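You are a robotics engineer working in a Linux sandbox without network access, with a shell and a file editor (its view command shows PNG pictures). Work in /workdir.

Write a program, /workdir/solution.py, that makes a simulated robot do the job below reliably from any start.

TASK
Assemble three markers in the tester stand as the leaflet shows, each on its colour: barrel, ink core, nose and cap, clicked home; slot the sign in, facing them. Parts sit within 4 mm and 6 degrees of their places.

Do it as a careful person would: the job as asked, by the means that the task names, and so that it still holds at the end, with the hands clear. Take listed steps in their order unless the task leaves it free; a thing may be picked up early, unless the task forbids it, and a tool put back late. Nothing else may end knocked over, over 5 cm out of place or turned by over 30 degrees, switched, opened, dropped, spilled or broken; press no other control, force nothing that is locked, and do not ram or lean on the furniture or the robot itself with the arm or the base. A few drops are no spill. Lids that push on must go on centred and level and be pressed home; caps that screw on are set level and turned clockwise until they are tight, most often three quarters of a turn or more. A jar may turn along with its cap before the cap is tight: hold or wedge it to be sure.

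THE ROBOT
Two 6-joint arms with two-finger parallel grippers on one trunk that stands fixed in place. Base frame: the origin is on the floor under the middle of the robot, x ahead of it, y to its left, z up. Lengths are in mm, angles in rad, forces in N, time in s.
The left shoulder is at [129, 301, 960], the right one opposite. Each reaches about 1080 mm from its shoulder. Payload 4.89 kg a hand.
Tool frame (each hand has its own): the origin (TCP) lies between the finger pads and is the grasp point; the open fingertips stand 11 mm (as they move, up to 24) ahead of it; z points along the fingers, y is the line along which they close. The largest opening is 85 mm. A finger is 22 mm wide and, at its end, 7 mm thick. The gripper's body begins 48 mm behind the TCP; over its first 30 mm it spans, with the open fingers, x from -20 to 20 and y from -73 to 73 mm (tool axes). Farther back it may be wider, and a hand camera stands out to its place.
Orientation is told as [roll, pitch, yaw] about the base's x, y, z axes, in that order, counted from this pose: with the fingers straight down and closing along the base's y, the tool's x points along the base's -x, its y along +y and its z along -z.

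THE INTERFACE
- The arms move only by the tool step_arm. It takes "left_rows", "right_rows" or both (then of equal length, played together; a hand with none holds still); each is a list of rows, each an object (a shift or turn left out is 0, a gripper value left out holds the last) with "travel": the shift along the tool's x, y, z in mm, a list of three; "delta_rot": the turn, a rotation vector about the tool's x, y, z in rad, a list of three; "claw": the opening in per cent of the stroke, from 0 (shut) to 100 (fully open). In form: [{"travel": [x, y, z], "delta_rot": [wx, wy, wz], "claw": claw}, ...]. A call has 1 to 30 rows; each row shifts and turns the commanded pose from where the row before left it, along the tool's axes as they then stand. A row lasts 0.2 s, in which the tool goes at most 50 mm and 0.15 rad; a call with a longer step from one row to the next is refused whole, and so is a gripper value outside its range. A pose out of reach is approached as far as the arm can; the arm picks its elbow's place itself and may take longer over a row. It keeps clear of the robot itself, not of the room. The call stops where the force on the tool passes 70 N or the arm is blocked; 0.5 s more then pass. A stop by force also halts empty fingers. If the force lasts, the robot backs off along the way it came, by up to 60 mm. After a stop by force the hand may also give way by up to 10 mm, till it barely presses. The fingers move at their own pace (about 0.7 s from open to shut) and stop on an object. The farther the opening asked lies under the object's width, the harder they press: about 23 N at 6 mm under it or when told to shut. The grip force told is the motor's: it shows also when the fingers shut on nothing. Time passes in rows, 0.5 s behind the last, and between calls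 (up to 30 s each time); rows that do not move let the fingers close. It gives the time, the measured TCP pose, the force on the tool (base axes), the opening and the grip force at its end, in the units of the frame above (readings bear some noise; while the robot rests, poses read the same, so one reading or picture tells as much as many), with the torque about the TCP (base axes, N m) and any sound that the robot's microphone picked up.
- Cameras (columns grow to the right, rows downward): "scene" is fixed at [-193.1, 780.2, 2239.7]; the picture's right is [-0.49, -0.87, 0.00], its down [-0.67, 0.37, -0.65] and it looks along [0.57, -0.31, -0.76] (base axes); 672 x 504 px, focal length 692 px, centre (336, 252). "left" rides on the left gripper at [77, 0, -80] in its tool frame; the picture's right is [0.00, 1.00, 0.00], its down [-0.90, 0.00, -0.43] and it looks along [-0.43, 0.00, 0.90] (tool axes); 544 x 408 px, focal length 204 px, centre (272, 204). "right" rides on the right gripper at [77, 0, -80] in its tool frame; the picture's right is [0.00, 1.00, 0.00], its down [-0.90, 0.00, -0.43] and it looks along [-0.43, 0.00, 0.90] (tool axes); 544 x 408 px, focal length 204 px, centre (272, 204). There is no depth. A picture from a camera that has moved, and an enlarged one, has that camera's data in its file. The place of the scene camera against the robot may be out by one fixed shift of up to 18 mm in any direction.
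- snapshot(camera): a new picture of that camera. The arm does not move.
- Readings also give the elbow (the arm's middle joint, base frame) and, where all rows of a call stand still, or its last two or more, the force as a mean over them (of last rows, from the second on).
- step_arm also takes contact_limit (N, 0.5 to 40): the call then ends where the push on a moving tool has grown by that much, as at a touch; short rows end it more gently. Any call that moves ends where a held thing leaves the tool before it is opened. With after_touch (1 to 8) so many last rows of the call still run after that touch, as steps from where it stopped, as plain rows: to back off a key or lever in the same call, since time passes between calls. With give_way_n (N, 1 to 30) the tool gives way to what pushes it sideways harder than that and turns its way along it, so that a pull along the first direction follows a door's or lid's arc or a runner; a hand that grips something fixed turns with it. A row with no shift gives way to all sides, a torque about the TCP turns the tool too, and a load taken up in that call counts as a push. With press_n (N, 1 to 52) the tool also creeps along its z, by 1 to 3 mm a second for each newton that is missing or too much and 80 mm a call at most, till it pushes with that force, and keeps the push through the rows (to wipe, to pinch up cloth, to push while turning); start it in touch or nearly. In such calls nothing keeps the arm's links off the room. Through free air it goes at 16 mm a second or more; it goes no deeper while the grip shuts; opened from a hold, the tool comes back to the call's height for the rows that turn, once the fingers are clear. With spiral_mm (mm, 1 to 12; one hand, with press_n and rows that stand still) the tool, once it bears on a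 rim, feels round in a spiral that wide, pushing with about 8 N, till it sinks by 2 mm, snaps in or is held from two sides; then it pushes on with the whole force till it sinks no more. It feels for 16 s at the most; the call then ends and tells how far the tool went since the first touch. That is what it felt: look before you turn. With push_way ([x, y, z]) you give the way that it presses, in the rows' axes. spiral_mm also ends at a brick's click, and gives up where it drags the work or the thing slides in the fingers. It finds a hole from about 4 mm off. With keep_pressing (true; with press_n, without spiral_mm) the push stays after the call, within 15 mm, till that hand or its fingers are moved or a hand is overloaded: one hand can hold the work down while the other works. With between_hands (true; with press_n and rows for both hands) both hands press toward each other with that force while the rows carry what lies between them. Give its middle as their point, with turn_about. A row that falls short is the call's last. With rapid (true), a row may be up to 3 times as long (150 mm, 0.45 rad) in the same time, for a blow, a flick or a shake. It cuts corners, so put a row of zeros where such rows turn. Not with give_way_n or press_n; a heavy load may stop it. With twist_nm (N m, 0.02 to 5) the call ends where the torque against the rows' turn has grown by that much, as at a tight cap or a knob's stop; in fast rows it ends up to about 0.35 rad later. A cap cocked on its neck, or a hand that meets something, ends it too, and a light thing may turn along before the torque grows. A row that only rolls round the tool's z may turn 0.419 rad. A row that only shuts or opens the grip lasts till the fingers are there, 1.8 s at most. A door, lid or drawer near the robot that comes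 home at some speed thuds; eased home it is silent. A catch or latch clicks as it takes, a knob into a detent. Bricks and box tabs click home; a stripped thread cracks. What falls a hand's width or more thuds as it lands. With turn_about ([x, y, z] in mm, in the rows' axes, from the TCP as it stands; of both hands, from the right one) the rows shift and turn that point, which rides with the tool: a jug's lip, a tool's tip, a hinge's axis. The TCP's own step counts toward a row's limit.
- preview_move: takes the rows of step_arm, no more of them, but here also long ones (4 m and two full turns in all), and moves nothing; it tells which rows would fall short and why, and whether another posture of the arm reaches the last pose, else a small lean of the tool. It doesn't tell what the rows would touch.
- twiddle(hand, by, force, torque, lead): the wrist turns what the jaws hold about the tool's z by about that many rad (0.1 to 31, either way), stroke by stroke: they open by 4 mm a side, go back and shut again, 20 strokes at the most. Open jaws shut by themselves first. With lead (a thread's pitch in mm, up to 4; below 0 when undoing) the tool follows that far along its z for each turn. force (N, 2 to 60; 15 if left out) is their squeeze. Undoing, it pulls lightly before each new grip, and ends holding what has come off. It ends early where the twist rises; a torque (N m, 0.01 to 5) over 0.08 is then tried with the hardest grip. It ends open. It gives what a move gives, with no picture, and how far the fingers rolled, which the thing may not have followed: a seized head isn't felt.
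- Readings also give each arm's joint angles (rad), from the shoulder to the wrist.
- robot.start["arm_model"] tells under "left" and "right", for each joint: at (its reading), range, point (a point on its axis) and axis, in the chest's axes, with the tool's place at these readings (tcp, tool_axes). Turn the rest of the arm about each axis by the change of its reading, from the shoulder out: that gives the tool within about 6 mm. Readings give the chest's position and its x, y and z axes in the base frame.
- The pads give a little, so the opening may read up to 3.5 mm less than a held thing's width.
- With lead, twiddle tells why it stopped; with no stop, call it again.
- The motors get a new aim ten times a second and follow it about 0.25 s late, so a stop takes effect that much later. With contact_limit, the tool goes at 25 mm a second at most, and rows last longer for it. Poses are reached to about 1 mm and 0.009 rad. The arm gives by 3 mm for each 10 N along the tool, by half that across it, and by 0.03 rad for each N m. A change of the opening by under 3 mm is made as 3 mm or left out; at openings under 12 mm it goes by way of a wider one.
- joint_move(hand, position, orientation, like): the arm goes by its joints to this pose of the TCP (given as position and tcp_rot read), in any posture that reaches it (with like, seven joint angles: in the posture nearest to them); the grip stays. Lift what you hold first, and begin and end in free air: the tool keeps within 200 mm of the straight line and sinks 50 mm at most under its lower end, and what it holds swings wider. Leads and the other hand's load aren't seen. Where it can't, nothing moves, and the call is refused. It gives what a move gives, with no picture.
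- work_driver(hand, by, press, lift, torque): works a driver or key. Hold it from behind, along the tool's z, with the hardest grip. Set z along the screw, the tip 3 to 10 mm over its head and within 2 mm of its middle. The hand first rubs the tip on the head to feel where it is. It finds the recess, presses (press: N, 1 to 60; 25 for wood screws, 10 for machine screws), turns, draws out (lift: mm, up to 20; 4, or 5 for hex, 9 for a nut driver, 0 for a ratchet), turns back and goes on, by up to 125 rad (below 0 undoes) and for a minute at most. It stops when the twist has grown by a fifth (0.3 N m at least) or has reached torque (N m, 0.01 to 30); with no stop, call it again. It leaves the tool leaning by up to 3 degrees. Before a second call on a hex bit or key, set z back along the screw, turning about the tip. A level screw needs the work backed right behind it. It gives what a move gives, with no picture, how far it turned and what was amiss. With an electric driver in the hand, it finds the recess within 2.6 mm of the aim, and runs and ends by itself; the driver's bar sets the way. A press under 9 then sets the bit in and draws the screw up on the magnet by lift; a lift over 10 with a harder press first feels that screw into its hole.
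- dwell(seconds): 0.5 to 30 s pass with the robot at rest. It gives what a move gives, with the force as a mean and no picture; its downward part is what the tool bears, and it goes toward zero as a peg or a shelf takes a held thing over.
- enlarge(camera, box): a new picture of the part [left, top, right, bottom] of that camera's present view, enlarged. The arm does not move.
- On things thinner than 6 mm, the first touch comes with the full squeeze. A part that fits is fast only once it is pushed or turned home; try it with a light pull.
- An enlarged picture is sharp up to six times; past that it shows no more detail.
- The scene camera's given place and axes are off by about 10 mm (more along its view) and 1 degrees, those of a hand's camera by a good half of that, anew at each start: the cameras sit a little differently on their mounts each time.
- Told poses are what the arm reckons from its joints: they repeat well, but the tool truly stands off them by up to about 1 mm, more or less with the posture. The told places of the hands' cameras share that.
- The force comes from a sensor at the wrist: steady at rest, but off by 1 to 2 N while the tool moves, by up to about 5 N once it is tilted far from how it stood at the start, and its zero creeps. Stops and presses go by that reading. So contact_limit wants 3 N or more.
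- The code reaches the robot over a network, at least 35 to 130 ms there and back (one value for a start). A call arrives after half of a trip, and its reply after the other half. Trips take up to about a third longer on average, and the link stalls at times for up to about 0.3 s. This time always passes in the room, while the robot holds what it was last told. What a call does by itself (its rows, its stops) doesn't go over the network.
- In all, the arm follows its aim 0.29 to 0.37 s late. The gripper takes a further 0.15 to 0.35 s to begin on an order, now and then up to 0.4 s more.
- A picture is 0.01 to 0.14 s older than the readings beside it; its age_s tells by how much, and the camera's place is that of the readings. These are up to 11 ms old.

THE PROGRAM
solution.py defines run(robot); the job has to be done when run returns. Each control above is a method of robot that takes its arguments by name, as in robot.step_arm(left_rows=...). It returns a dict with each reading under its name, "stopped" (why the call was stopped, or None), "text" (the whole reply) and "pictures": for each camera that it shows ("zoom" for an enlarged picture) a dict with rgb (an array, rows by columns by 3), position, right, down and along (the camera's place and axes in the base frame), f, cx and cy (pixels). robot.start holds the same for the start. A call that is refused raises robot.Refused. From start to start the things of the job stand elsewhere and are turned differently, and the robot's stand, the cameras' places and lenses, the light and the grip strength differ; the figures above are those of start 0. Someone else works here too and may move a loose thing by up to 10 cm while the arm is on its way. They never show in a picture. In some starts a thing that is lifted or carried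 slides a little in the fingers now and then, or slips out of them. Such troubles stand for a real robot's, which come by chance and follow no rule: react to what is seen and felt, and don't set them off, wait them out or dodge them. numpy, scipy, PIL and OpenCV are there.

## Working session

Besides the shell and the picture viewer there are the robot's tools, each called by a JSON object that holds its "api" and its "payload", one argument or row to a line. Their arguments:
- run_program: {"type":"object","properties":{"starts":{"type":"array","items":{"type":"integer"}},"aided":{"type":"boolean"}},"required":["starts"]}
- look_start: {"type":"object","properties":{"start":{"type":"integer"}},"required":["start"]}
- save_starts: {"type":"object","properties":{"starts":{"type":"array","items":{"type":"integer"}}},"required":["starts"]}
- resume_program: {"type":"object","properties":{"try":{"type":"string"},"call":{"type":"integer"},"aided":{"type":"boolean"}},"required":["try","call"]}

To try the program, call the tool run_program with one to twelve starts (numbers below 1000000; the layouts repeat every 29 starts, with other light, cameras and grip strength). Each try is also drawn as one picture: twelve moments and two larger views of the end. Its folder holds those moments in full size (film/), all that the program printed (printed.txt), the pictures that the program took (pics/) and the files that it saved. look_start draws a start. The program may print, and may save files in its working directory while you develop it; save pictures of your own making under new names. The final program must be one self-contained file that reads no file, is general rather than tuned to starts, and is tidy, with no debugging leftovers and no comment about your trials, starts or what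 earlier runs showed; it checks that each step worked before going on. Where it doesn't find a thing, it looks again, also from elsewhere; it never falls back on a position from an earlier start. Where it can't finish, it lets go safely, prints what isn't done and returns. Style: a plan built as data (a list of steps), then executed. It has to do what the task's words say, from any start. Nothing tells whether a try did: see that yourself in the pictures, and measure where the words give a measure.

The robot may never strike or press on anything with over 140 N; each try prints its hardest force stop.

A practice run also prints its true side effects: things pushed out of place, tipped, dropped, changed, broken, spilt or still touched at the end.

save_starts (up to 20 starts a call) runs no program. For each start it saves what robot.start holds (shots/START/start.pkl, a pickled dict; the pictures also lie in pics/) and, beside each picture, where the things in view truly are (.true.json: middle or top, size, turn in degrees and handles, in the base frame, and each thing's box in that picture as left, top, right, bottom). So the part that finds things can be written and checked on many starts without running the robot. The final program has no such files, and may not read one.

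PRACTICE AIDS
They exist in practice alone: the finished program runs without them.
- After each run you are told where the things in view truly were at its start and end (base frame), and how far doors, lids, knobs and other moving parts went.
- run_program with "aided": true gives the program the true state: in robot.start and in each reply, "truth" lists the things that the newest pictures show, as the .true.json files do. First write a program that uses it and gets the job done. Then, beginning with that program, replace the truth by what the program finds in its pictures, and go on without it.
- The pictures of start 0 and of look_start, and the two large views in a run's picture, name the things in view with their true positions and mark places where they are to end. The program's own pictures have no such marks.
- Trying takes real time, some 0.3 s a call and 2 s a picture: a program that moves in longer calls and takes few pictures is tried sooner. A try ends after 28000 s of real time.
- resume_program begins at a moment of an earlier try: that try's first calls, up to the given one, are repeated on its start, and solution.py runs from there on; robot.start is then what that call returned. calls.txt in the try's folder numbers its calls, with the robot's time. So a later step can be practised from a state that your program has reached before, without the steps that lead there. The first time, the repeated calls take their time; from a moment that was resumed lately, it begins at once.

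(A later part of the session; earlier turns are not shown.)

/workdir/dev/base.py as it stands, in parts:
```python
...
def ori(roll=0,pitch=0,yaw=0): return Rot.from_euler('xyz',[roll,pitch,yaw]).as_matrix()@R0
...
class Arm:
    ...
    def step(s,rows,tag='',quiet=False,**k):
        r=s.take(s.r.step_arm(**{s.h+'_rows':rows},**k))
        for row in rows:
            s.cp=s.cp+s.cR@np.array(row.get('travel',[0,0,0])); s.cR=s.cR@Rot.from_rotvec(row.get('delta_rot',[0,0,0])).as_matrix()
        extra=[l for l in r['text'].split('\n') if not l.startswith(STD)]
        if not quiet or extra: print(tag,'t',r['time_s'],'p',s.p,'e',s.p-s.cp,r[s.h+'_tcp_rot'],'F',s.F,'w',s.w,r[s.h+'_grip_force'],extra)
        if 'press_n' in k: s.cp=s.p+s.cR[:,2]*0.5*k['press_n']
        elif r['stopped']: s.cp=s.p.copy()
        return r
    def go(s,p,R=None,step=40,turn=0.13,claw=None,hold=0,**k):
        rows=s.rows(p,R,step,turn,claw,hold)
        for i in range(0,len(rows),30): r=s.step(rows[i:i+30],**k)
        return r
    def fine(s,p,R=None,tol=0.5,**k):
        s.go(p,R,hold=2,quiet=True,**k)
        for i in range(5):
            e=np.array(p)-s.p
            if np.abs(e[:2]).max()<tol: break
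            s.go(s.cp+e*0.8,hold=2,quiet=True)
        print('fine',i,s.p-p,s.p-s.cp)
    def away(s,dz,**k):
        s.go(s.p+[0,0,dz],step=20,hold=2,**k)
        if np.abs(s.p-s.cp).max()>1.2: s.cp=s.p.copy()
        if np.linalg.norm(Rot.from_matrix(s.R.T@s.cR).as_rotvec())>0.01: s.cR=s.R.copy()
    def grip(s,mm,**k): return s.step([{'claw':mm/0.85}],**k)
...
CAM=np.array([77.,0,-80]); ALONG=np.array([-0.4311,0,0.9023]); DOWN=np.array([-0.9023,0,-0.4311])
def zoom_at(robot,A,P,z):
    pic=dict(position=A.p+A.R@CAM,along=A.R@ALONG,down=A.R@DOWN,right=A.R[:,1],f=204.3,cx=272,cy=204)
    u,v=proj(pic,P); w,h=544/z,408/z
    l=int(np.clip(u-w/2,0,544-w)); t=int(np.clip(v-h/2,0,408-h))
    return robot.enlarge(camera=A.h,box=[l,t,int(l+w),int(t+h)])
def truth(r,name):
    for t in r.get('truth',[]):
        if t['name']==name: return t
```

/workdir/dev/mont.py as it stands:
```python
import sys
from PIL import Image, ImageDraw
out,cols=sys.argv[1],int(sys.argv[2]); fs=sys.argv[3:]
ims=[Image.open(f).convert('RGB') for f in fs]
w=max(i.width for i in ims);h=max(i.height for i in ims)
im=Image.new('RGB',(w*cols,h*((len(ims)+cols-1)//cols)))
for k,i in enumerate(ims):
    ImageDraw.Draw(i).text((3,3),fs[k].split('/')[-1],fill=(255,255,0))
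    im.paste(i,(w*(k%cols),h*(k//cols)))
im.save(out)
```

```bash
cd /workdir; d=$(ls -d runs/* | tail -1); cat $d/printed.txt | cut -c1-170 | head -85
```

```text
== green marker barrel
fine 0 [0.4 0.3 0.3] [0.4 0.3 0.3]
fine 0 [0.4 0.1 0.2] [0.4 0.1 0.2]
g [ 0.4  0.1 82.3] 20.7
fine 0 [0.3 0.3 0.2] [0.3 0.3 0.2]
   TRUTH green marker barrel ([845.0, 300.0, 842.0], 0, [799.0, 885.0])
ins t 20.9 p [845.4 300.1 845.2] e [0.  0.1 9.2] [0.002, -0.001, 0.0] F [-0.5 -0.5  0.9] w 20.7 35.2 ["stopped in row 12 (left hand): the force on the tool changed by as 
   TRUTH green marker barrel ([845.0, 300.0, 806.0], 0, [763.0, 849.0])
press6 t 22.6 p [845.5 300.1 845.1] e [ 0.1  0.  -0.1] [0.002, -0.001, 0.0] F [-1.6 -0.2  5.9] w 20.7 34.4 []
press10 t 24.2 p [845.5 300.1 845.1] e [0. 0. 3.] [0.002, -0.001, 0.0] F [-2.4  0.   9.6] w 20.7 34.9 []
press15 t 25.8 p [845.6 300.1 845. ] e [0.1 0.  4.9] [0.002, -0.001, 0.0] F [-3.5  0.1 15.2] w 20.7 34.8 []
press20 t 27.5 p [845.8 300.1 845. ] e [0.2 0.  7.5] [0.003, -0.002, 0.001] F [-4.5  0.3 18.6] w 20.7 34.6 []
press25 t 29.1 p [846.2 300.  844.5] e [ 0.4 -0.1  9.5] [0.003, -0.009, 0.0] F [-2.6  1.  23.1] w 20.7 35.2 []
   TRUTH green marker barrel ([845.0, 300.0, 806.0], 1, [763.0, 849.0])
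away t 32.9 p [845.4 299.6 883.8] e [-0.8 -0.5 -1. ] [-0.002, 0.0, 0.0] F [-0.1  0.1 -0.5] w 40.2 0.0 []
   TRUTH green marker barrel ([844.0, 300.0, 806.0], 0, [763.0, 849.0])
== green ink core
fine 4 [ 0.6 -0.1 -0.5] [-0.44  0.22 -1.06]
fine 4 [-0.2  0.4 -0.4] [-1.    0.64 -0.72]
g [ 0.4 -0.5 99.8] 12.5
fine 4 [-0.1 -0.5  0.5] [-1.22 -0.26 -0.3 ]
   TRUTH green ink core ([845.0, 299.0, 904.0], 0, [857.0, 951.0])
ins t 69.2 p [845.6 299.5 876. ] e [-0.92 -0.26 -0.8 ] [-0.002, 0.0, 0.0] F [ 0.2 -0.2 -0.1] w 12.5 35.3 []
   TRUTH green ink core ([845.0, 299.0, 823.0], 0, [776.0, 871.0])
   TRUTH green ink core ([845.0, 299.0, 823.0], 0, [776.0, 871.0])
away t 72.0 p [844.8 299.5 915.1] e [-0.8 -0.1 -0.9] [-0.002, 0.0, 0.0] F [-0.1  0.   0.4] w 34.7 0.1 []
   TRUTH green ink core ([845.0, 299.0, 814.0], 0, [767.0, 861.0])
== green marker nose
fine 4 [-0.4  0.3  0. ] [-1.76 -0.02 -0.72]
fine 1 [-0.3  0.   0. ] [-1.18 -0.16 -0.08]
g [-0.3  0.  27. ] 21.1
fine 2 [0.  0.4 0. ] [-1.44  0.08 -0.16]
   TRUTH green marker nose ([845.0, 300.0, 890.0], 0, [868.0, 912.0])
ins t 97.5 p [844.7 300.2 869. ] e [-1.44 -0.12 18.84] [-0.002, 0.0, 0.0] F [-0.2  0.4  1.2] w 21.1 34.8 ["stopped in row 9 (left hand): the force on the tool changed by 
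   TRUTH green marker nose ([845.0, 300.0, 864.0], 0, [842.0, 886.0])
press6 t 99.2 p [845.5 300.1 868.8] e [ 0.8 -0.1 -0.2] [0.0, -0.002, 0.0] F [-0.5  0.4  6. ] w 21.1 35.1 []
press10 t 100.8 p [845.8 300.1 868.6] e [0.3 0.  2.8] [-0.002, -0.004, 0.0] F [-1.4  0.2  9.3] w 21.1 35.1 []
press15 t 102.5 p [845.5 300.  868.4] e [-0.3 -0.1  4.8] [0.0, -0.007, 0.0] F [-0.8  0.4 14. ] w 21.1 34.5 []
press20 t 104.1 p [845.6 300.2 867.2] e [0.1 0.2 6.3] [0.0, -0.009, 0.0] F [-1.7  0.4 19.9] w 21.1 34.6 ['heard: snap']
press25 t 105.8 p [846.1 300.1 866.1] e [ 0.5 -0.1  8.9] [0.0, -0.012, 0.0] F [-1.4  0.3 23.3] w 21.1 34.3 []
   TRUTH green marker nose ([847.0, 300.0, 862.0], 2, [840.0, 885.0])
away t 109.5 p [845.4 299.7 906.4] e [-0.9 -0.5 -0.6] [0.002, 0.002, 0.0] F [-0.1  0.6 -0.2] w 40.6 0.1 []
   TRUTH green marker nose ([844.0, 300.0, 863.0], 0, [841.0, 885.0])
== green jumbo cap
fine 2 [ 0.2 -0.3 -0.2] [-1.    0.26 -0.2 ]
fine 2 [-0.4 -0.4 -0.3] [-1.36 -0.32 -0.54]
g [-0.3 -0.4 39.7] 22.2
fine 2 [ 0.2 -0.4  0.4] [-1.16  0.   -0.64]
   TRUTH green jumbo cap ([845.0, 299.0, 914.0], 0, [893.0, 935.0])
ins t 135.0 p [845.3 299.4 895.8] e [-0.76 -0.2   7.76] [0.002, 0.002, 0.0] F [-1.   0.5  2. ] w 22.2 34.7 ["stopped in row 12 (left hand): the force on the tool changed 
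   TRUTH green jumbo cap ([846.0, 299.0, 877.0], 0, [856.0, 898.0])
press6 t 136.7 p [845.5 299.5 895.5] e [ 0.2  0.1 -0.3] [0.003, 0.0, 0.0] F [-1.3  0.3  5.7] w 22.2 34.9 []
press10 t 138.3 p [845.3 299.6 895.4] e [-0.2  0.1  2.9] [0.002, -0.003, 0.0] F [-1.   0.1  9.4] w 22.2 34.4 []
press15 t 140.0 p [845.4 299.4 894.3] e [ 0.1 -0.2  3.9] [0.003, -0.002, 0.0] F [-1.9  1.  13.6] w 22.2 34.2 ['heard: snap']
press20 t 141.6 p [845.3 299.6 894. ] e [-0.1  0.2  7.2] [0.003, -0.005, 0.0] F [-1.3  0.2 16.8] w 22.2 34.3 []
press25 t 143.3 p [846.  299.4 893.2] e [ 0.7 -0.2  9.2] [0.005, -0.011, 0.0] F [-0.5  0.8 24.2] w 22.2 35.0 []
press30 t 144.9 p [846.5 299.8 887.4] e [0.5 0.4 6.7] [0.004, -0.011, 0.0] F [-0.6  0.2 24.7] w 22.2 35.1 []
   TRUTH green jumbo cap ([847.0, 299.0, 875.0], 1, [854.0, 897.0])
away t 148.8 p [845.4 299.8 928.7] e [-1.3 -0.1  0.9] [-0.002, -0.004, 0.002] F [-0.6  0.9  0.2] w 40.6 0.0 []
   TRUTH green jumbo cap ([844.0, 300.0, 876.0], 0, [855.0, 897.0])
== red marker barrel
fine 0 [ 0.1 -0.2  0.1] [ 0.1 -0.2  0.1]
fine 0 [ 0.1 -0.3 -0.2] [ 0.1 -0.3 -0.2]
g [ 0.1 -0.3 82. ] 20.7
fine 0 [0.4 0.  0.1] [ 0.4 -0.   0.1]
   TRUTH red marker barrel ([845.0, 358.0, 842.0], 1, [799.0, 885.0])
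ins t 165.3 p [845.2 358.5 845. ] e [0.1 0.5 9. ] [-0.003, 0.0, 0.0] F [-0.6  1.5  1.4] w 20.7 35.0 ["stopped in row 12 (left hand): the force on the tool changed by as m
   TRUTH red marker barrel ([845.0, 358.0, 806.0], 0, [763.0, 849.0])
press6 t 167.0 p [845.4 358.4 844.9] e [ 0.2 -0.1 -0.1] [-0.005, 0.002, 0.002] F [-2.3  2.4  6.6] w 20.7 34.7 []
press10 t 168.6 p [845.3 358.4 844.8] e [-0.1  0.   2.9] [-0.007, 0.0, 0.0] F [-2.   0.9  9.9] w 20.7 34.4 []
press15 t 170.3 p [845.4 358.4 844.8] e [0.1 0.  5. ] [-0.007, 0.0, 0.0] F [-2.8  0.9 15.3] w 20.7 34.8 []
press20 t 171.9 p [845.4 358.4 844.7] e [0.  0.  7.4] [-0.007, -0.003, 0.0] F [-1.9  1.8 18.9] w 20.7 34.5 []
press25 t 173.6 p [845.5 358.3 844.6] e [ 0.1 -0.1  9.9] [-0.007, -0.005, 0.0] F [-3.2  2.1 24. ] w 20.7 34.6 []
   TRUTH red marker barrel ([846.0, 358.0, 806.0], 0, [763.0, 849.0])
away t 177.3 p [844.8 359.4 884.2] e [-0.9 -0.1 -0.5] [-0.005, 0.002, 0.0] F [-0.4  0.5 -0.1] w 39.8 0.1 []
   TRUTH red marker barrel ([845.0, 357.0, 806.0], 0, [763.0, 849.0])
== red ink core
fine 1 [0.1 0.  0.1] [-0.46 -0.56 -0.7 ]
fine 1 [ 0.1  0.1 -0.7] [-0.46 -0.3  -1.34]
g [  0.2   0.4 100.3] 12.5
fine 4 [ 0.3 -0.4  0.1] [-0.1   0.16 -0.62]
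   TRUTH red ink core ([845.0, 357.0, 903.0], 0, [856.0, 950.0])
ins t 205.1 p [845.7 357.2 876.4] e [ 0.1  -0.24 -0.32] [-0.001, -0.002, 0.0] F [-0.6  0.1  0. ] w 12.5 34.9 []
   TRUTH red ink core ([846.0, 357.0, 823.0], 0, [776.0, 870.0])
   TRUTH red ink core ([846.0, 357.0, 823.0], 0, [776.0, 870.0])
```

```bash
cd /workdir; d=runs/008_start3; fs=($(ls $d/pics/*zoom.png)); n=${#fs[@]}; python3 dev/mont.py v/a.png 4 ${fs[0]} ${fs[3]} ${fs[4]} ${fs[7]} ${fs[8]} ${fs[11]} ${fs[12]} ${fs[15]} $(ls $d/pics/*_left.png | tail -3 | head -1) ${fs[n-3]} ${fs[n-2]} ${fs[n-1]}
```

```text
(no output)
```

View /workdir/v/a.png

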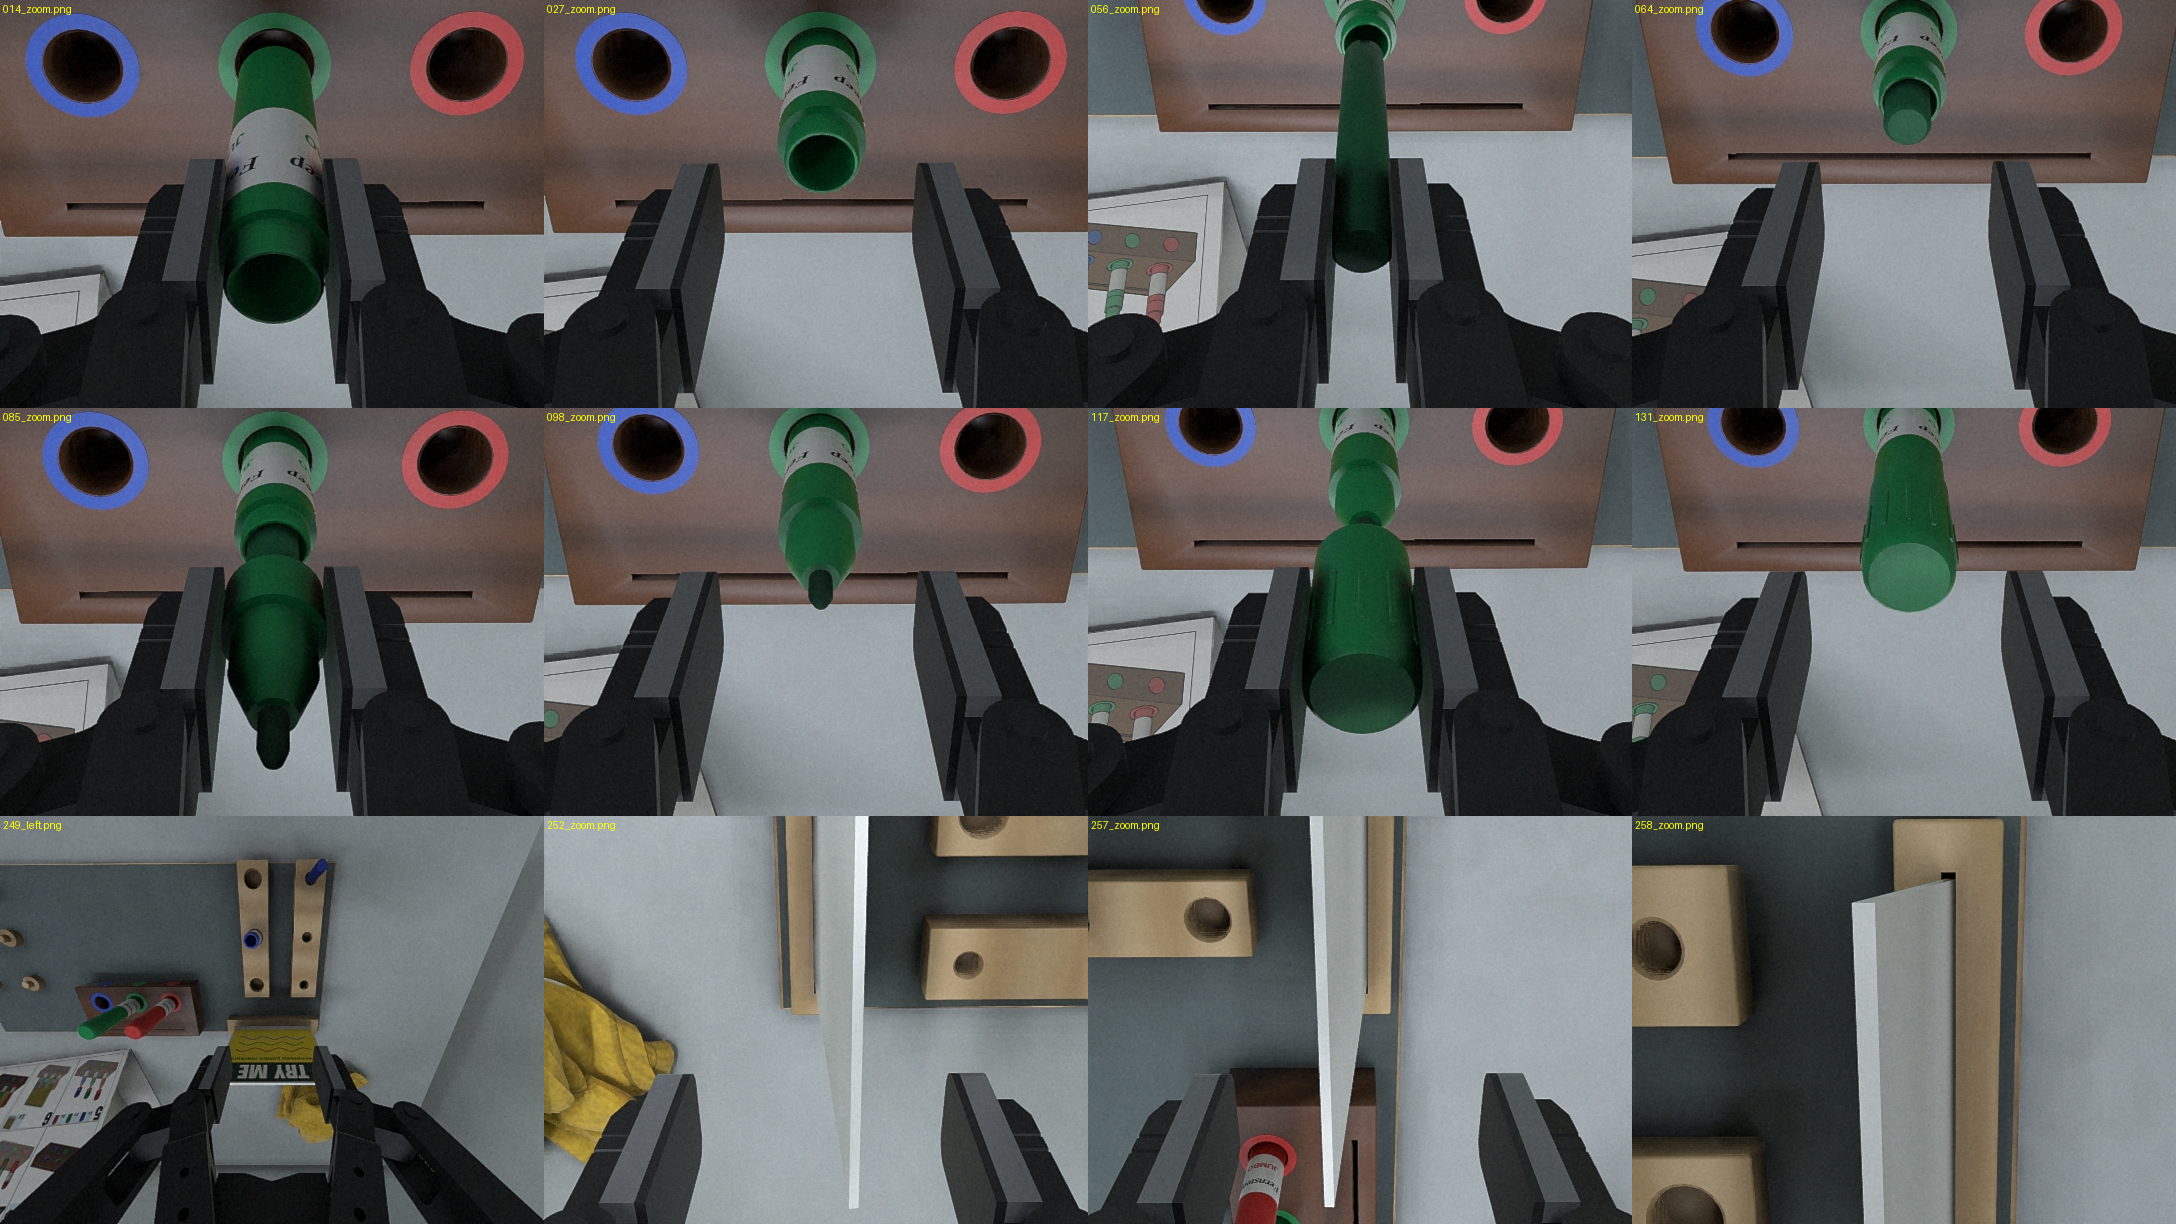

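```bash
cd /workdir; cat > dev/e5.py <<'EOF'
def run(robot):
    L=Arm(robot,'left')
    def tell(n,P=None,z=5):
        r=zoom_at(robot,L,P if P is not None else L.p+[0,0,-25],z); t=truth(r,n); print('   TRUTH',n,t and (t['centre'],t['yaw'],t['tilt'],t['foot_top_z']))
    name='tester sign'
    tl=np.radians(4); Ry=Rot.from_rotvec([0,-tl,0]).as_matrix()
    Rg=Ry@ori(0,0,-np.pi/2); up=Ry@[0,0,1]
    c=np.array([896.,527+25,844])
    L.go(c+up*140,Rg,claw=30,quiet=True)
    L.fine(c+up*85,step=15)
    L.grip(0,tag='shut'); g=L.p-(c+up*85); print(g); tell(name,c+[0,45,-70])
    L.go(c+up*120,step=8,tag='lift'); L.go(c+up*200,tag='lift')
    R=ori(0,0,-np.pi/2)
    L.go([896.5,325,1020],R,hold=2); tell(name,[896,370,800])
    z0=793+176
    for dx,dy in [(0,0),(1,0),(-1,0),(2,0),(-2,0),(0,1),(0,-1),(0,2),(0,-2),(3,0),(0,4)]:
        L.fine([896.5+dx,325+dy+g[1],z0+5],R,tol=0.4)
        r=L.go(L.cp-[0,0,15],step=3,contact_limit=3,quiet=True)
        print('TRY',dx,dy,'depth %.1f'%(z0-L.p[2]),L.p,L.F); tell(name,[896,370,793])
        L.go(L.cp+[0,0,z0+8-L.p[2]],step=5,quiet=True)
    L.fine([896.5,325+g[1],z0+5],R,tol=0.4)
    r=L.go(L.cp-[0,0,45],step=3,contact_limit=4,tag='ins'); tell(name,[896,370,793])
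    for F in [6,12,20]:
        L.step([{'travel':[0,0,0]}]*5,press_n=F,tag='press%d'%F)
    tell(name,[896,370,793])
    L.grip(30,quiet=True); L.away(50); tell(name,[896,370,793],3)
EOF
cat dev/base.py dev/e5.py > solution.py; tail -3 runs/008_start3/calls.txt
```

```text
220 305.5 s snapshot
221 305.6 s enlarge
222 305.6 s enlarge
```

{"api": "resume_program", "payload": {
  "try": "008_start3",
  "call": 222,
  "aided": true
}}

```text
start 3: the program ran to its end; ended at 404 s after 90 calls; force stops 0; side effects: none; picture: runs/009_start3/film.png
truly, at the start (base frame, mm): red marker barrel middle [820.0, 500.0, 796.0], turned -90.0 degrees; red ink core middle [745.0, 580.0, 800.0], turned -90.0 degrees; green marker barrel middle [670.0, 500.0, 796.0], turned -90.0 degrees; green ink core middle [820.0, 580.0, 800.0], turned -90.0 degrees; blue marker barrel middle [745.0, 500.0, 796.0], turned -90.0 degrees; blue ink core middle [670.0, 580.0, 800.0], turned -90.0 degrees; tester sign middle [896.0, 527.0, 844.0], turned -90.0 degrees; red marker nose middle [820.0, 100.0, 783.0], turned -90.0 degrees; red jumbo cap middle [670.0, 20.0, 782.0], turned -90.0 degrees; green marker nose middle [745.0, 100.0, 783.0], turned -90.0 degrees; green jumbo cap middle [820.0, 20.0, 782.0], turned -90.0 degrees; blue marker nose middle [670.0, 100.0, 783.0], turned -90.0 degrees; blue jumbo cap middle [745.0, 20.0, 782.0], turned -90.0 degrees
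truly, at the end (base frame, mm): red marker barrel middle [844.0, 358.0, 806.0], turned -90.0 degrees; red ink core middle [845.0, 357.0, 814.0], turned -89.0 degrees; green marker barrel middle [845.0, 300.0, 806.0], turned -90.0 degrees; green ink core middle [845.0, 299.0, 814.0], turned -90.0 degrees; blue marker barrel middle [745.0, 500.0, 796.0], turned -90.0 degrees; blue ink core middle [670.0, 580.0, 800.0], turned -90.0 degrees; tester sign middle [899.0, 300.0, 854.0], turned -90.0 degrees; red marker nose middle [844.0, 358.0, 863.0], turned -90.0 degrees; red jumbo cap middle [844.0, 358.0, 876.0], turned -90.0 degrees; green marker nose middle [845.0, 300.0, 863.0], turned -90.0 degrees; green jumbo cap middle [845.0, 300.0, 876.0], turned -90.0 degrees; blue marker nose middle [670.0, 100.0, 783.0], turned -90.0 degrees; blue jumbo cap middle [745.0, 20.0, 782.0], turned -90.0 degrees; tester stand middle [863.0, 300.0, 771.0], turned -90.0 degrees; marker kit board middle [785.0, 300.0, 757.0], turned -90.0 degrees; leaflet middle [1095.0, 26.0, 873.0], turned -81.0 degrees
as asked; the commanded pose now lies on the row's line, as far along as the tool got"]
TRY 0 2 depth -0.5 [897.1 328.1 969.5] [-1.4 -0.7  0.6]
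   TRUTH tester sign ([898.0, 302.0, 884.0], -90.0, 0, [793.0, 975.0])
fine 2 [-0.3 -0.2  0.3] [-0.62 -0.04  0.3 ]
 t 384.2 p [896.6 323.2 969.6] e [-0.22 -0.34 10.6 ] [0.004, 0.002, -1.567] F [-1.  -0.5  0.4] w 2.7 29.7 ["stopped in row 4 (left hand): the force on the tool changed by as much as was asked; the commanded pose now lies on the row's line, as far along as the tool got"]
TRY 0 -2 depth -0.6 [896.6 323.2 969.6] [-1.  -0.5  0.4]
   TRUTH tester sign ([897.0, 297.0, 884.0], -90.0, 0, [793.0, 975.0])
fine 0 [-0.4  0.1  0.4] [-0.4  0.1  0.4]
 t 387.8 p [899.  325.6 969.5] e [-0.5 -0.1 10.5] [0.004, 0.002, -1.567] F [-0.8 -0.2  0.5] w 2.7 29.8 ["stopped in row 4 (left hand): the force on the tool changed by as much as was asked; the commanded pose now lies on the row's line, as far along as the tool got"]
TRY 3 0 depth -0.5 [899.  325.6 969.5] [-0.8 -0.2  0.5]
   TRUTH tester sign ([900.0, 300.0, 884.0], -90.0, 0, [793.0, 975.0])
fine 0 [ 0.1 -0.   0.3] [ 0.1 -0.   0.3]
 t 391.5 p [896.9 329.6 969.5] e [ 0.4 -0.1 10.5] [0.004, 0.002, -1.567] F [-0.9 -0.3  0.3] w 2.7 29.5 ["stopped in row 4 (left hand): the force on the tool changed by as much as was asked; the commanded pose now lies on the row's line, as far along as the tool got"]
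TRY 0 4 depth -0.5 [896.9 329.6 969.5] [-0.9 -0.3  0.3]
   TRUTH tester sign ([898.0, 304.0, 884.0], -90.0, 0, [793.0, 975.0])
fine 0 [ 0.   0.3 -0.3] [ 0.   0.3 -0.3]
ins t 395.2 p [896.7 325.8 969.4] e [ 0.2  0.1 40.4] [0.004, 0.002, -1.567] F [-1.   0.   0.6] w 2.7 29.7 ["stopped in row 4 (left hand): the force on the tool changed by as much as was asked; the commanded pose now lies on the row's line, as far along as the tool got"]
   TRUTH tester sign ([897.0, 300.0, 884.0], -90.0, 0, [793.0, 975.0])
press6 t 396.9 p [896.6 325.8 969.4] e [-0.1  0.   0. ] [0.005, 0.002, -1.567] F [-1.3  0.2  5.9] w 2.7 29.2 []
press12 t 398.5 p [896.7 325.8 969.4] e [0.1 0.  3. ] [0.007, 0.002, -1.567] F [-1.5  0.2 11.2] w 2.7 29.4 []
press20 t 400.2 p [896.6 325.8 969.4] e [-0.1  0.   6. ] [0.008, 0.002, -1.569] F [-2.   0.3 19.9] w 2.7 30.3 []
   TRUTH tester sign ([898.0, 300.0, 884.0], -90.0, 0, [793.0, 975.0])
 t 403.5 p [ 896.8  326.  1017.1] e [-0.4 -0.2 -1.2] [-0.003, 0.003, -1.569] F [-1.  -0.3 -0.1] w 30.0 0.0 []
   TRUTH tester sign ([899.0, 300.0, 854.0], -90.0, 2, [763.0, 945.0])
```

```bash
cd /workdir; d=$(ls -d runs/* | tail -1); echo $d; cat $d/printed.txt | grep -v "^ t " | cut -c1-170 | head -85
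```

```text
runs/009_start3
fine 4 [ 0.83 -0.3   0.41] [ 1.27 -0.46 -0.28]
shut t 316.6 p [890.3 552.7 929.2] e [ 0.67  0.54 -0.28] [0.068, 0.0, -1.569] F [-1.4 -0.3  0.4] w 2.7 29.9 []
[0.23 0.7  0.41]
   TRUTH tester sign ([897.0, 527.0, 844.0], -90.0, 4, [753.0, 935.0])
lift t 318.2 p [888.4 551.9 963. ] e [ 0.77 -0.1  -0.71] [0.068, 0.0, -1.569] F [-0.5  0.  -0.3] w 2.7 29.0 []
lift t 319.3 p [ 881.8  551.7 1043.2] e [-0.25 -0.3  -0.31] [0.068, 0.0, -1.569] F [-0.2  0.2 -0.5] w 2.7 29.8 []
   TRUTH tester sign ([898.0, 299.0, 934.0], -90.0, 0, [843.0, 1025.0])
fine 3 [-0.2 -0.3  0.2] [ 1.32  0.18 -0.04]
TRY 0 0 depth 10.0 [895.8 326.1 959. ] [-0.9 -0.2 -0.5]
   TRUTH tester sign ([897.0, 300.0, 873.0], -90.0, 0, [782.0, 964.0])
fine 4 [-0.4 -0.  -0.4] [ 0.4   0.32 -0.88]
TRY 1 0 depth -0.6 [897.2 325.7 969.6] [-0.5  0.  -0.1]
   TRUTH tester sign ([898.0, 300.0, 884.0], -90.0, 0, [793.0, 975.0])
fine 1 [-0.4 -0.1 -0.1] [ 0.08  0.06 -0.18]
TRY -1 0 depth 10.1 [895.3 325.6 958.9] [-1.  -0.1  0.6]
   TRUTH tester sign ([896.0, 300.0, 873.0], -90.0, 0, [782.0, 965.0])
fine 4 [ 0.  -0.4 -0.3] [ 0.24 -0.4  -0.22]
TRY 2 0 depth -0.6 [898.3 325.4 969.6] [-1.4  0.4  0.2]
   TRUTH tester sign ([899.0, 299.0, 884.0], -90.0, 0, [793.0, 975.0])
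fine 1 [ 0.4 -0.   0.7] [0.32 0.4  0.38]
TRY -2 0 depth 9.9 [895.1 325.3 959.1] [-1.2 -0.3  0.2]
   TRUTH tester sign ([896.0, 300.0, 874.0], -90.0, 0, [782.0, 965.0])
fine 0 [0.  0.1 0.3] [0.  0.1 0.3]
TRY 0 1 depth -0.6 [896.7 326.6 969.6] [-1.5  0.   0.7]
   TRUTH tester sign ([897.0, 301.0, 884.0], -90.0, 0, [793.0, 975.0])
fine 1 [ 0.2 -0.1  0.6] [-0.12  0.46  0.36]
TRY 0 -1 depth -0.6 [896.9 324.6 969.6] [-0.9 -0.2  0.1]
   TRUTH tester sign ([898.0, 299.0, 884.0], -90.0, 0, [793.0, 975.0])
fine 4 [0.3 0.4 0.2] [ 0.06  0.4  -0.04]
TRY 0 2 depth -0.5 [897.1 328.1 969.5] [-1.4 -0.7  0.6]
   TRUTH tester sign ([898.0, 302.0, 884.0], -90.0, 0, [793.0, 975.0])
fine 2 [-0.3 -0.2  0.3] [-0.62 -0.04  0.3 ]
TRY 0 -2 depth -0.6 [896.6 323.2 969.6] [-1.  -0.5  0.4]
   TRUTH tester sign ([897.0, 297.0, 884.0], -90.0, 0, [793.0, 975.0])
fine 0 [-0.4  0.1  0.4] [-0.4  0.1  0.4]
TRY 3 0 depth -0.5 [899.  325.6 969.5] [-0.8 -0.2  0.5]
   TRUTH tester sign ([900.0, 300.0, 884.0], -90.0, 0, [793.0, 975.0])
fine 0 [ 0.1 -0.   0.3] [ 0.1 -0.   0.3]
TRY 0 4 depth -0.5 [896.9 329.6 969.5] [-0.9 -0.3  0.3]
   TRUTH tester sign ([898.0, 304.0, 884.0], -90.0, 0, [793.0, 975.0])
fine 0 [ 0.   0.3 -0.3] [ 0.   0.3 -0.3]
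ins t 395.2 p [896.7 325.8 969.4] e [ 0.2  0.1 40.4] [0.004, 0.002, -1.567] F [-1.   0.   0.6] w 2.7 29.7 ["stopped in row 4 (left hand): the force on the tool changed by
   TRUTH tester sign ([897.0, 300.0, 884.0], -90.0, 0, [793.0, 975.0])
press6 t 396.9 p [896.6 325.8 969.4] e [-0.1  0.   0. ] [0.005, 0.002, -1.567] F [-1.3  0.2  5.9] w 2.7 29.2 []
press12 t 398.5 p [896.7 325.8 969.4] e [0.1 0.  3. ] [0.007, 0.002, -1.567] F [-1.5  0.2 11.2] w 2.7 29.4 []
press20 t 400.2 p [896.6 325.8 969.4] e [-0.1  0.   6. ] [0.008, 0.002, -1.569] F [-2.   0.3 19.9] w 2.7 30.3 []
   TRUTH tester sign ([898.0, 300.0, 884.0], -90.0, 0, [793.0, 975.0])
   TRUTH tester sign ([899.0, 300.0, 854.0], -90.0, 2, [763.0, 945.0])
```

```bash
cd /workdir; cat > dev/e6.py <<'EOF'
def run(robot):
    L=Arm(robot,'left'); Rr=Arm(robot,'right')
    Rr.go([450,-450,1100],ori(),quiet=True)
    T={}; data=[]
    def note(r,tag,name=''):
        for t in r['truth']:
            o=T.get(t['name'])
            if o and t['name']!=name and np.abs(np.array(o['centre'])-t['centre']).max()>3 and 'shirt' not in t['name']: print('!!MOVED',t['name'],o['centre'],t['centre'],t.get('yaw'),t.get('tilt'),r['time_s'])
            T[t['name']]=t
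        pic=list(r['pictures'].values())[0]
        data.append(dict(tag=tag,name=name,pic=pic,p=L.p.copy(),R=L.R.copy(),w=L.w,truth=dict(T)))
        return r
    def look(P,z,tag,name=''): return note(zoom_at(robot,L,P,z),tag,name)
    def mv(p,R=None,**k): return L.go(p,R,quiet=True,**k)
    def fine(p,R=None,**k):
        mv(p,R,hold=2,**k)
        for i in range(4):
            e=np.array(p)-L.p
            if np.abs(e[:2]).max()<0.45: break
            mv(L.cp+e*0.7,hold=2)
    for t in robot.start['truth']: T[t['name']]=t
    mv([L.p[0],L.p[1],1060]); mv([650,300,1050],ori(),hold=2)
    r=note(robot.snapshot(camera='left'),'over')
    for b in [(0,80,272,284),(136,80,408,284),(272,80,544,284)]: note(robot.enlarge(camera='left',box=list(b)),'over')
    off=r['pictures']['left']['position']-L.p-L.R@CAM; off[2]=0
    def hole(col):
        t=T['tester stand']; a=np.radians(t['yaw']+90); M=Rot.from_rotvec([0,0,a]).as_matrix()
        return np.array(t['centre'])+M@[-18,{'red':58,'green':0,'blue':-58}[col],22]-off,M
    if 'tester stand' not in T:
        mv([750,300,1000],hold=2); note(robot.snapshot(camera='left'),'over')
    G=hole('green')[0]
    mv([G[0]-60,G[1],1000])
    for (ro,pi,ya,dist) in [(0,0,0,280),(0,0,0,190),(0,0,1.4,200),(0,0,0,200),(0,0,-1.4,200),(0,-0.4,0,190),(0.25,0,0,190)]:
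        R=ori(ro,pi,ya); mv(G-R@ALONG*dist-R@CAM,R,hold=3); look(G,dist/100,'cal')
    def inhand(name,tag):
        t=T[name]; c=L.R.T@(np.array(t['centre'])-off-L.p); print('  ',tag,name,'in hand',c.round(0),'tilt',t['tilt'],'w',L.w,L.last['left_grip_force'])
        return c
    try:
      for kind,gz,top,depth,opn,force in [('marker barrel',82,0,30,40,0),('ink core',100,56,74,35,0),('marker nose',27,68,19,40,22),('jumbo cap',40,92,29,40,20)]:
        for col in ['red','green','blue']:
            name=col+' '+kind
            mv([L.cp[0],L.cp[1],980],claw=opn)
            for k in range(3):
                t=T[name]; f=np.array(t['centre'][:2]+[t['foot_top_z'][0]])-off
                d=np.hypot(f[0]-60,f[1]-420); lean=max(0,(d-875)/215)
                R=ori(0,-lean,0)
                mv([min(f[0],830),f[1],980],R)
                fine([f[0],f[1],t['foot_top_z'][1]+38]); look(np.array(t['centre'])+[0,0,10],3,'pre',name)
                if T[name]['centre']==t['centre']: break
                mv(L.cp+[0,0,60])
            if T[name]['tilt']>20: print('LYING',name); continue
            fine(f+[0,0,gz],step=20)
            L.grip(0,quiet=True); look(L.p+[0,0,-gz/3],2.6,'shut',name); g=L.p-f
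            c0=inhand(name,'shut')
            mv(f+[0,0,gz+30],step=10)
            mv([min(f[0],830),f[1],900+gz])
            H=hole(col)[0]
            mv([H[0],H[1],900+gz]); 
            fine(H+[g[0]+10,0,top+gz+30]); look(L.p+[-10,0,-gz*0.6],2.6,'hover',name)
            c1=inhand(name,'hover')
            if L.w<3: print('!!LOST',name,T[name]); continue
            H=hole(col)[0]
            if kind!='marker barrel':
                b=T[col+' marker barrel']['centre']
                if np.abs(np.array(b[:2])-off[:2]-H[:2]).max()>1.4: H[:2]=np.array(b[:2])-off[:2]
            if np.abs(c1-c0).max()>1.5:
                print('!!SLID',name,c1-c0); g=g-L.R@(c1-c0)
            for dx,dy in [(0,0),(1,0),(-1,0),(0,1),(0,-1),(2,0),(-2,0),(0,2),(0,-2)]:
                fine(H+[g[0]+dx,dy,top+g[2]+5]); 
                if (dx,dy)==(0,0): look(L.p+[0,0,-gz*0.6],2.6,'near',name)
                L.go(L.cp-[0,0,5+depth+(3 if force else 0)],step=4,contact_limit=3,quiet=True)
                short=L.p[2]-(H[2]+top+g[2]-depth)
                print('   tap',dx,dy,'short %.1f'%short)
                if short<3.5: break
                mv(L.cp+[0,0,5],step=5)
            if force: L.step([{'travel':[0,0,0]}]*10,press_n=force,tag='press',push_way=(L.R.T@[0,0,-1]).tolist())
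            L.grip(opn,quiet=True); L.away(45,quiet=True); look(L.p+[0,0,-45],3,'done',name)
            print('  done',name,T[name]['centre'],T[name]['tilt'])
      name='tester sign'
      mv([L.cp[0],L.cp[1],1030],ori(),claw=40)
      c=np.array(T[name]['centre'])-off
      mv([c[0]-110,c[1],1010],hold=2); note(robot.snapshot(camera='left'),'signfront',name); look(c,2,'signfront',name)
      c=np.array(T[name]['centre'])-off+[-0.6,25,0]
      Ry=Rot.from_rotvec([0,-np.radians(4),0]).as_matrix(); Rg=Ry@ori(0,0,-np.pi/2); up=Ry@[0,0,1]
      lean=max(0,(np.hypot(c[0]-60,c[1]-420)-835)/242); print('lean',lean)
      mv(c+up*150,Rg,claw=30,hold=2); look(c+up*91,1.6,'signpre',name); print('reach',L.p-L.cp)
      fine(c+up*85,step=15); L.grip(0,quiet=True); look(c+[0,45,-70],3,'signshut',name); c0=inhand(name,'shut')
      mv(c+up*120,step=8); mv(c+up*160+[-20,0,0])
      H,M=hole('green'); S=H+M@[51.2,25,0]; R=M@ori(0,0,-np.pi/2)
      mv(S+[0,0,176+25],R,hold=2); print('reach',L.p-L.cp); look(S+[0,45,10],5,'signhover',name); note(robot.snapshot(camera='left'),'signhover',name); c1=inhand(name,'hover')
      for dx,dy in [(0,0),(.8,0),(-.8,0),(0,1),(0,-1),(1.6,0),(-1.6,0)]:
          fine(S+[dx,dy,176+5],R)
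          L.go(L.cp-[0,0,38],step=3,contact_limit=3,quiet=True); short=L.p[2]-(S[2]+176-30); print('   tap',dx,dy,'short %.1f'%short)
          if short<5: break
          look(S+[0,45,0],5.9,'signtap',name)
          mv(L.cp+[0,0,5],step=5)
      L.grip(30,quiet=True); L.away(50,quiet=True); note(robot.snapshot(camera='left'),'signdone',name); print('  done',name,T[name]['centre'],T[name]['tilt'])
    finally:
      pickle.dump(data,open('data.pkl','wb'))
EOF
sed -e 's/if not quiet or extra:/extra=[l[:90] for l in extra if "changed by as much" not in l]\n        if not quiet or extra:/' dev/base.py > /tmp/b.py; cat /tmp/b.py dev/e6.py > solution.py
```

```text
(no output)
```

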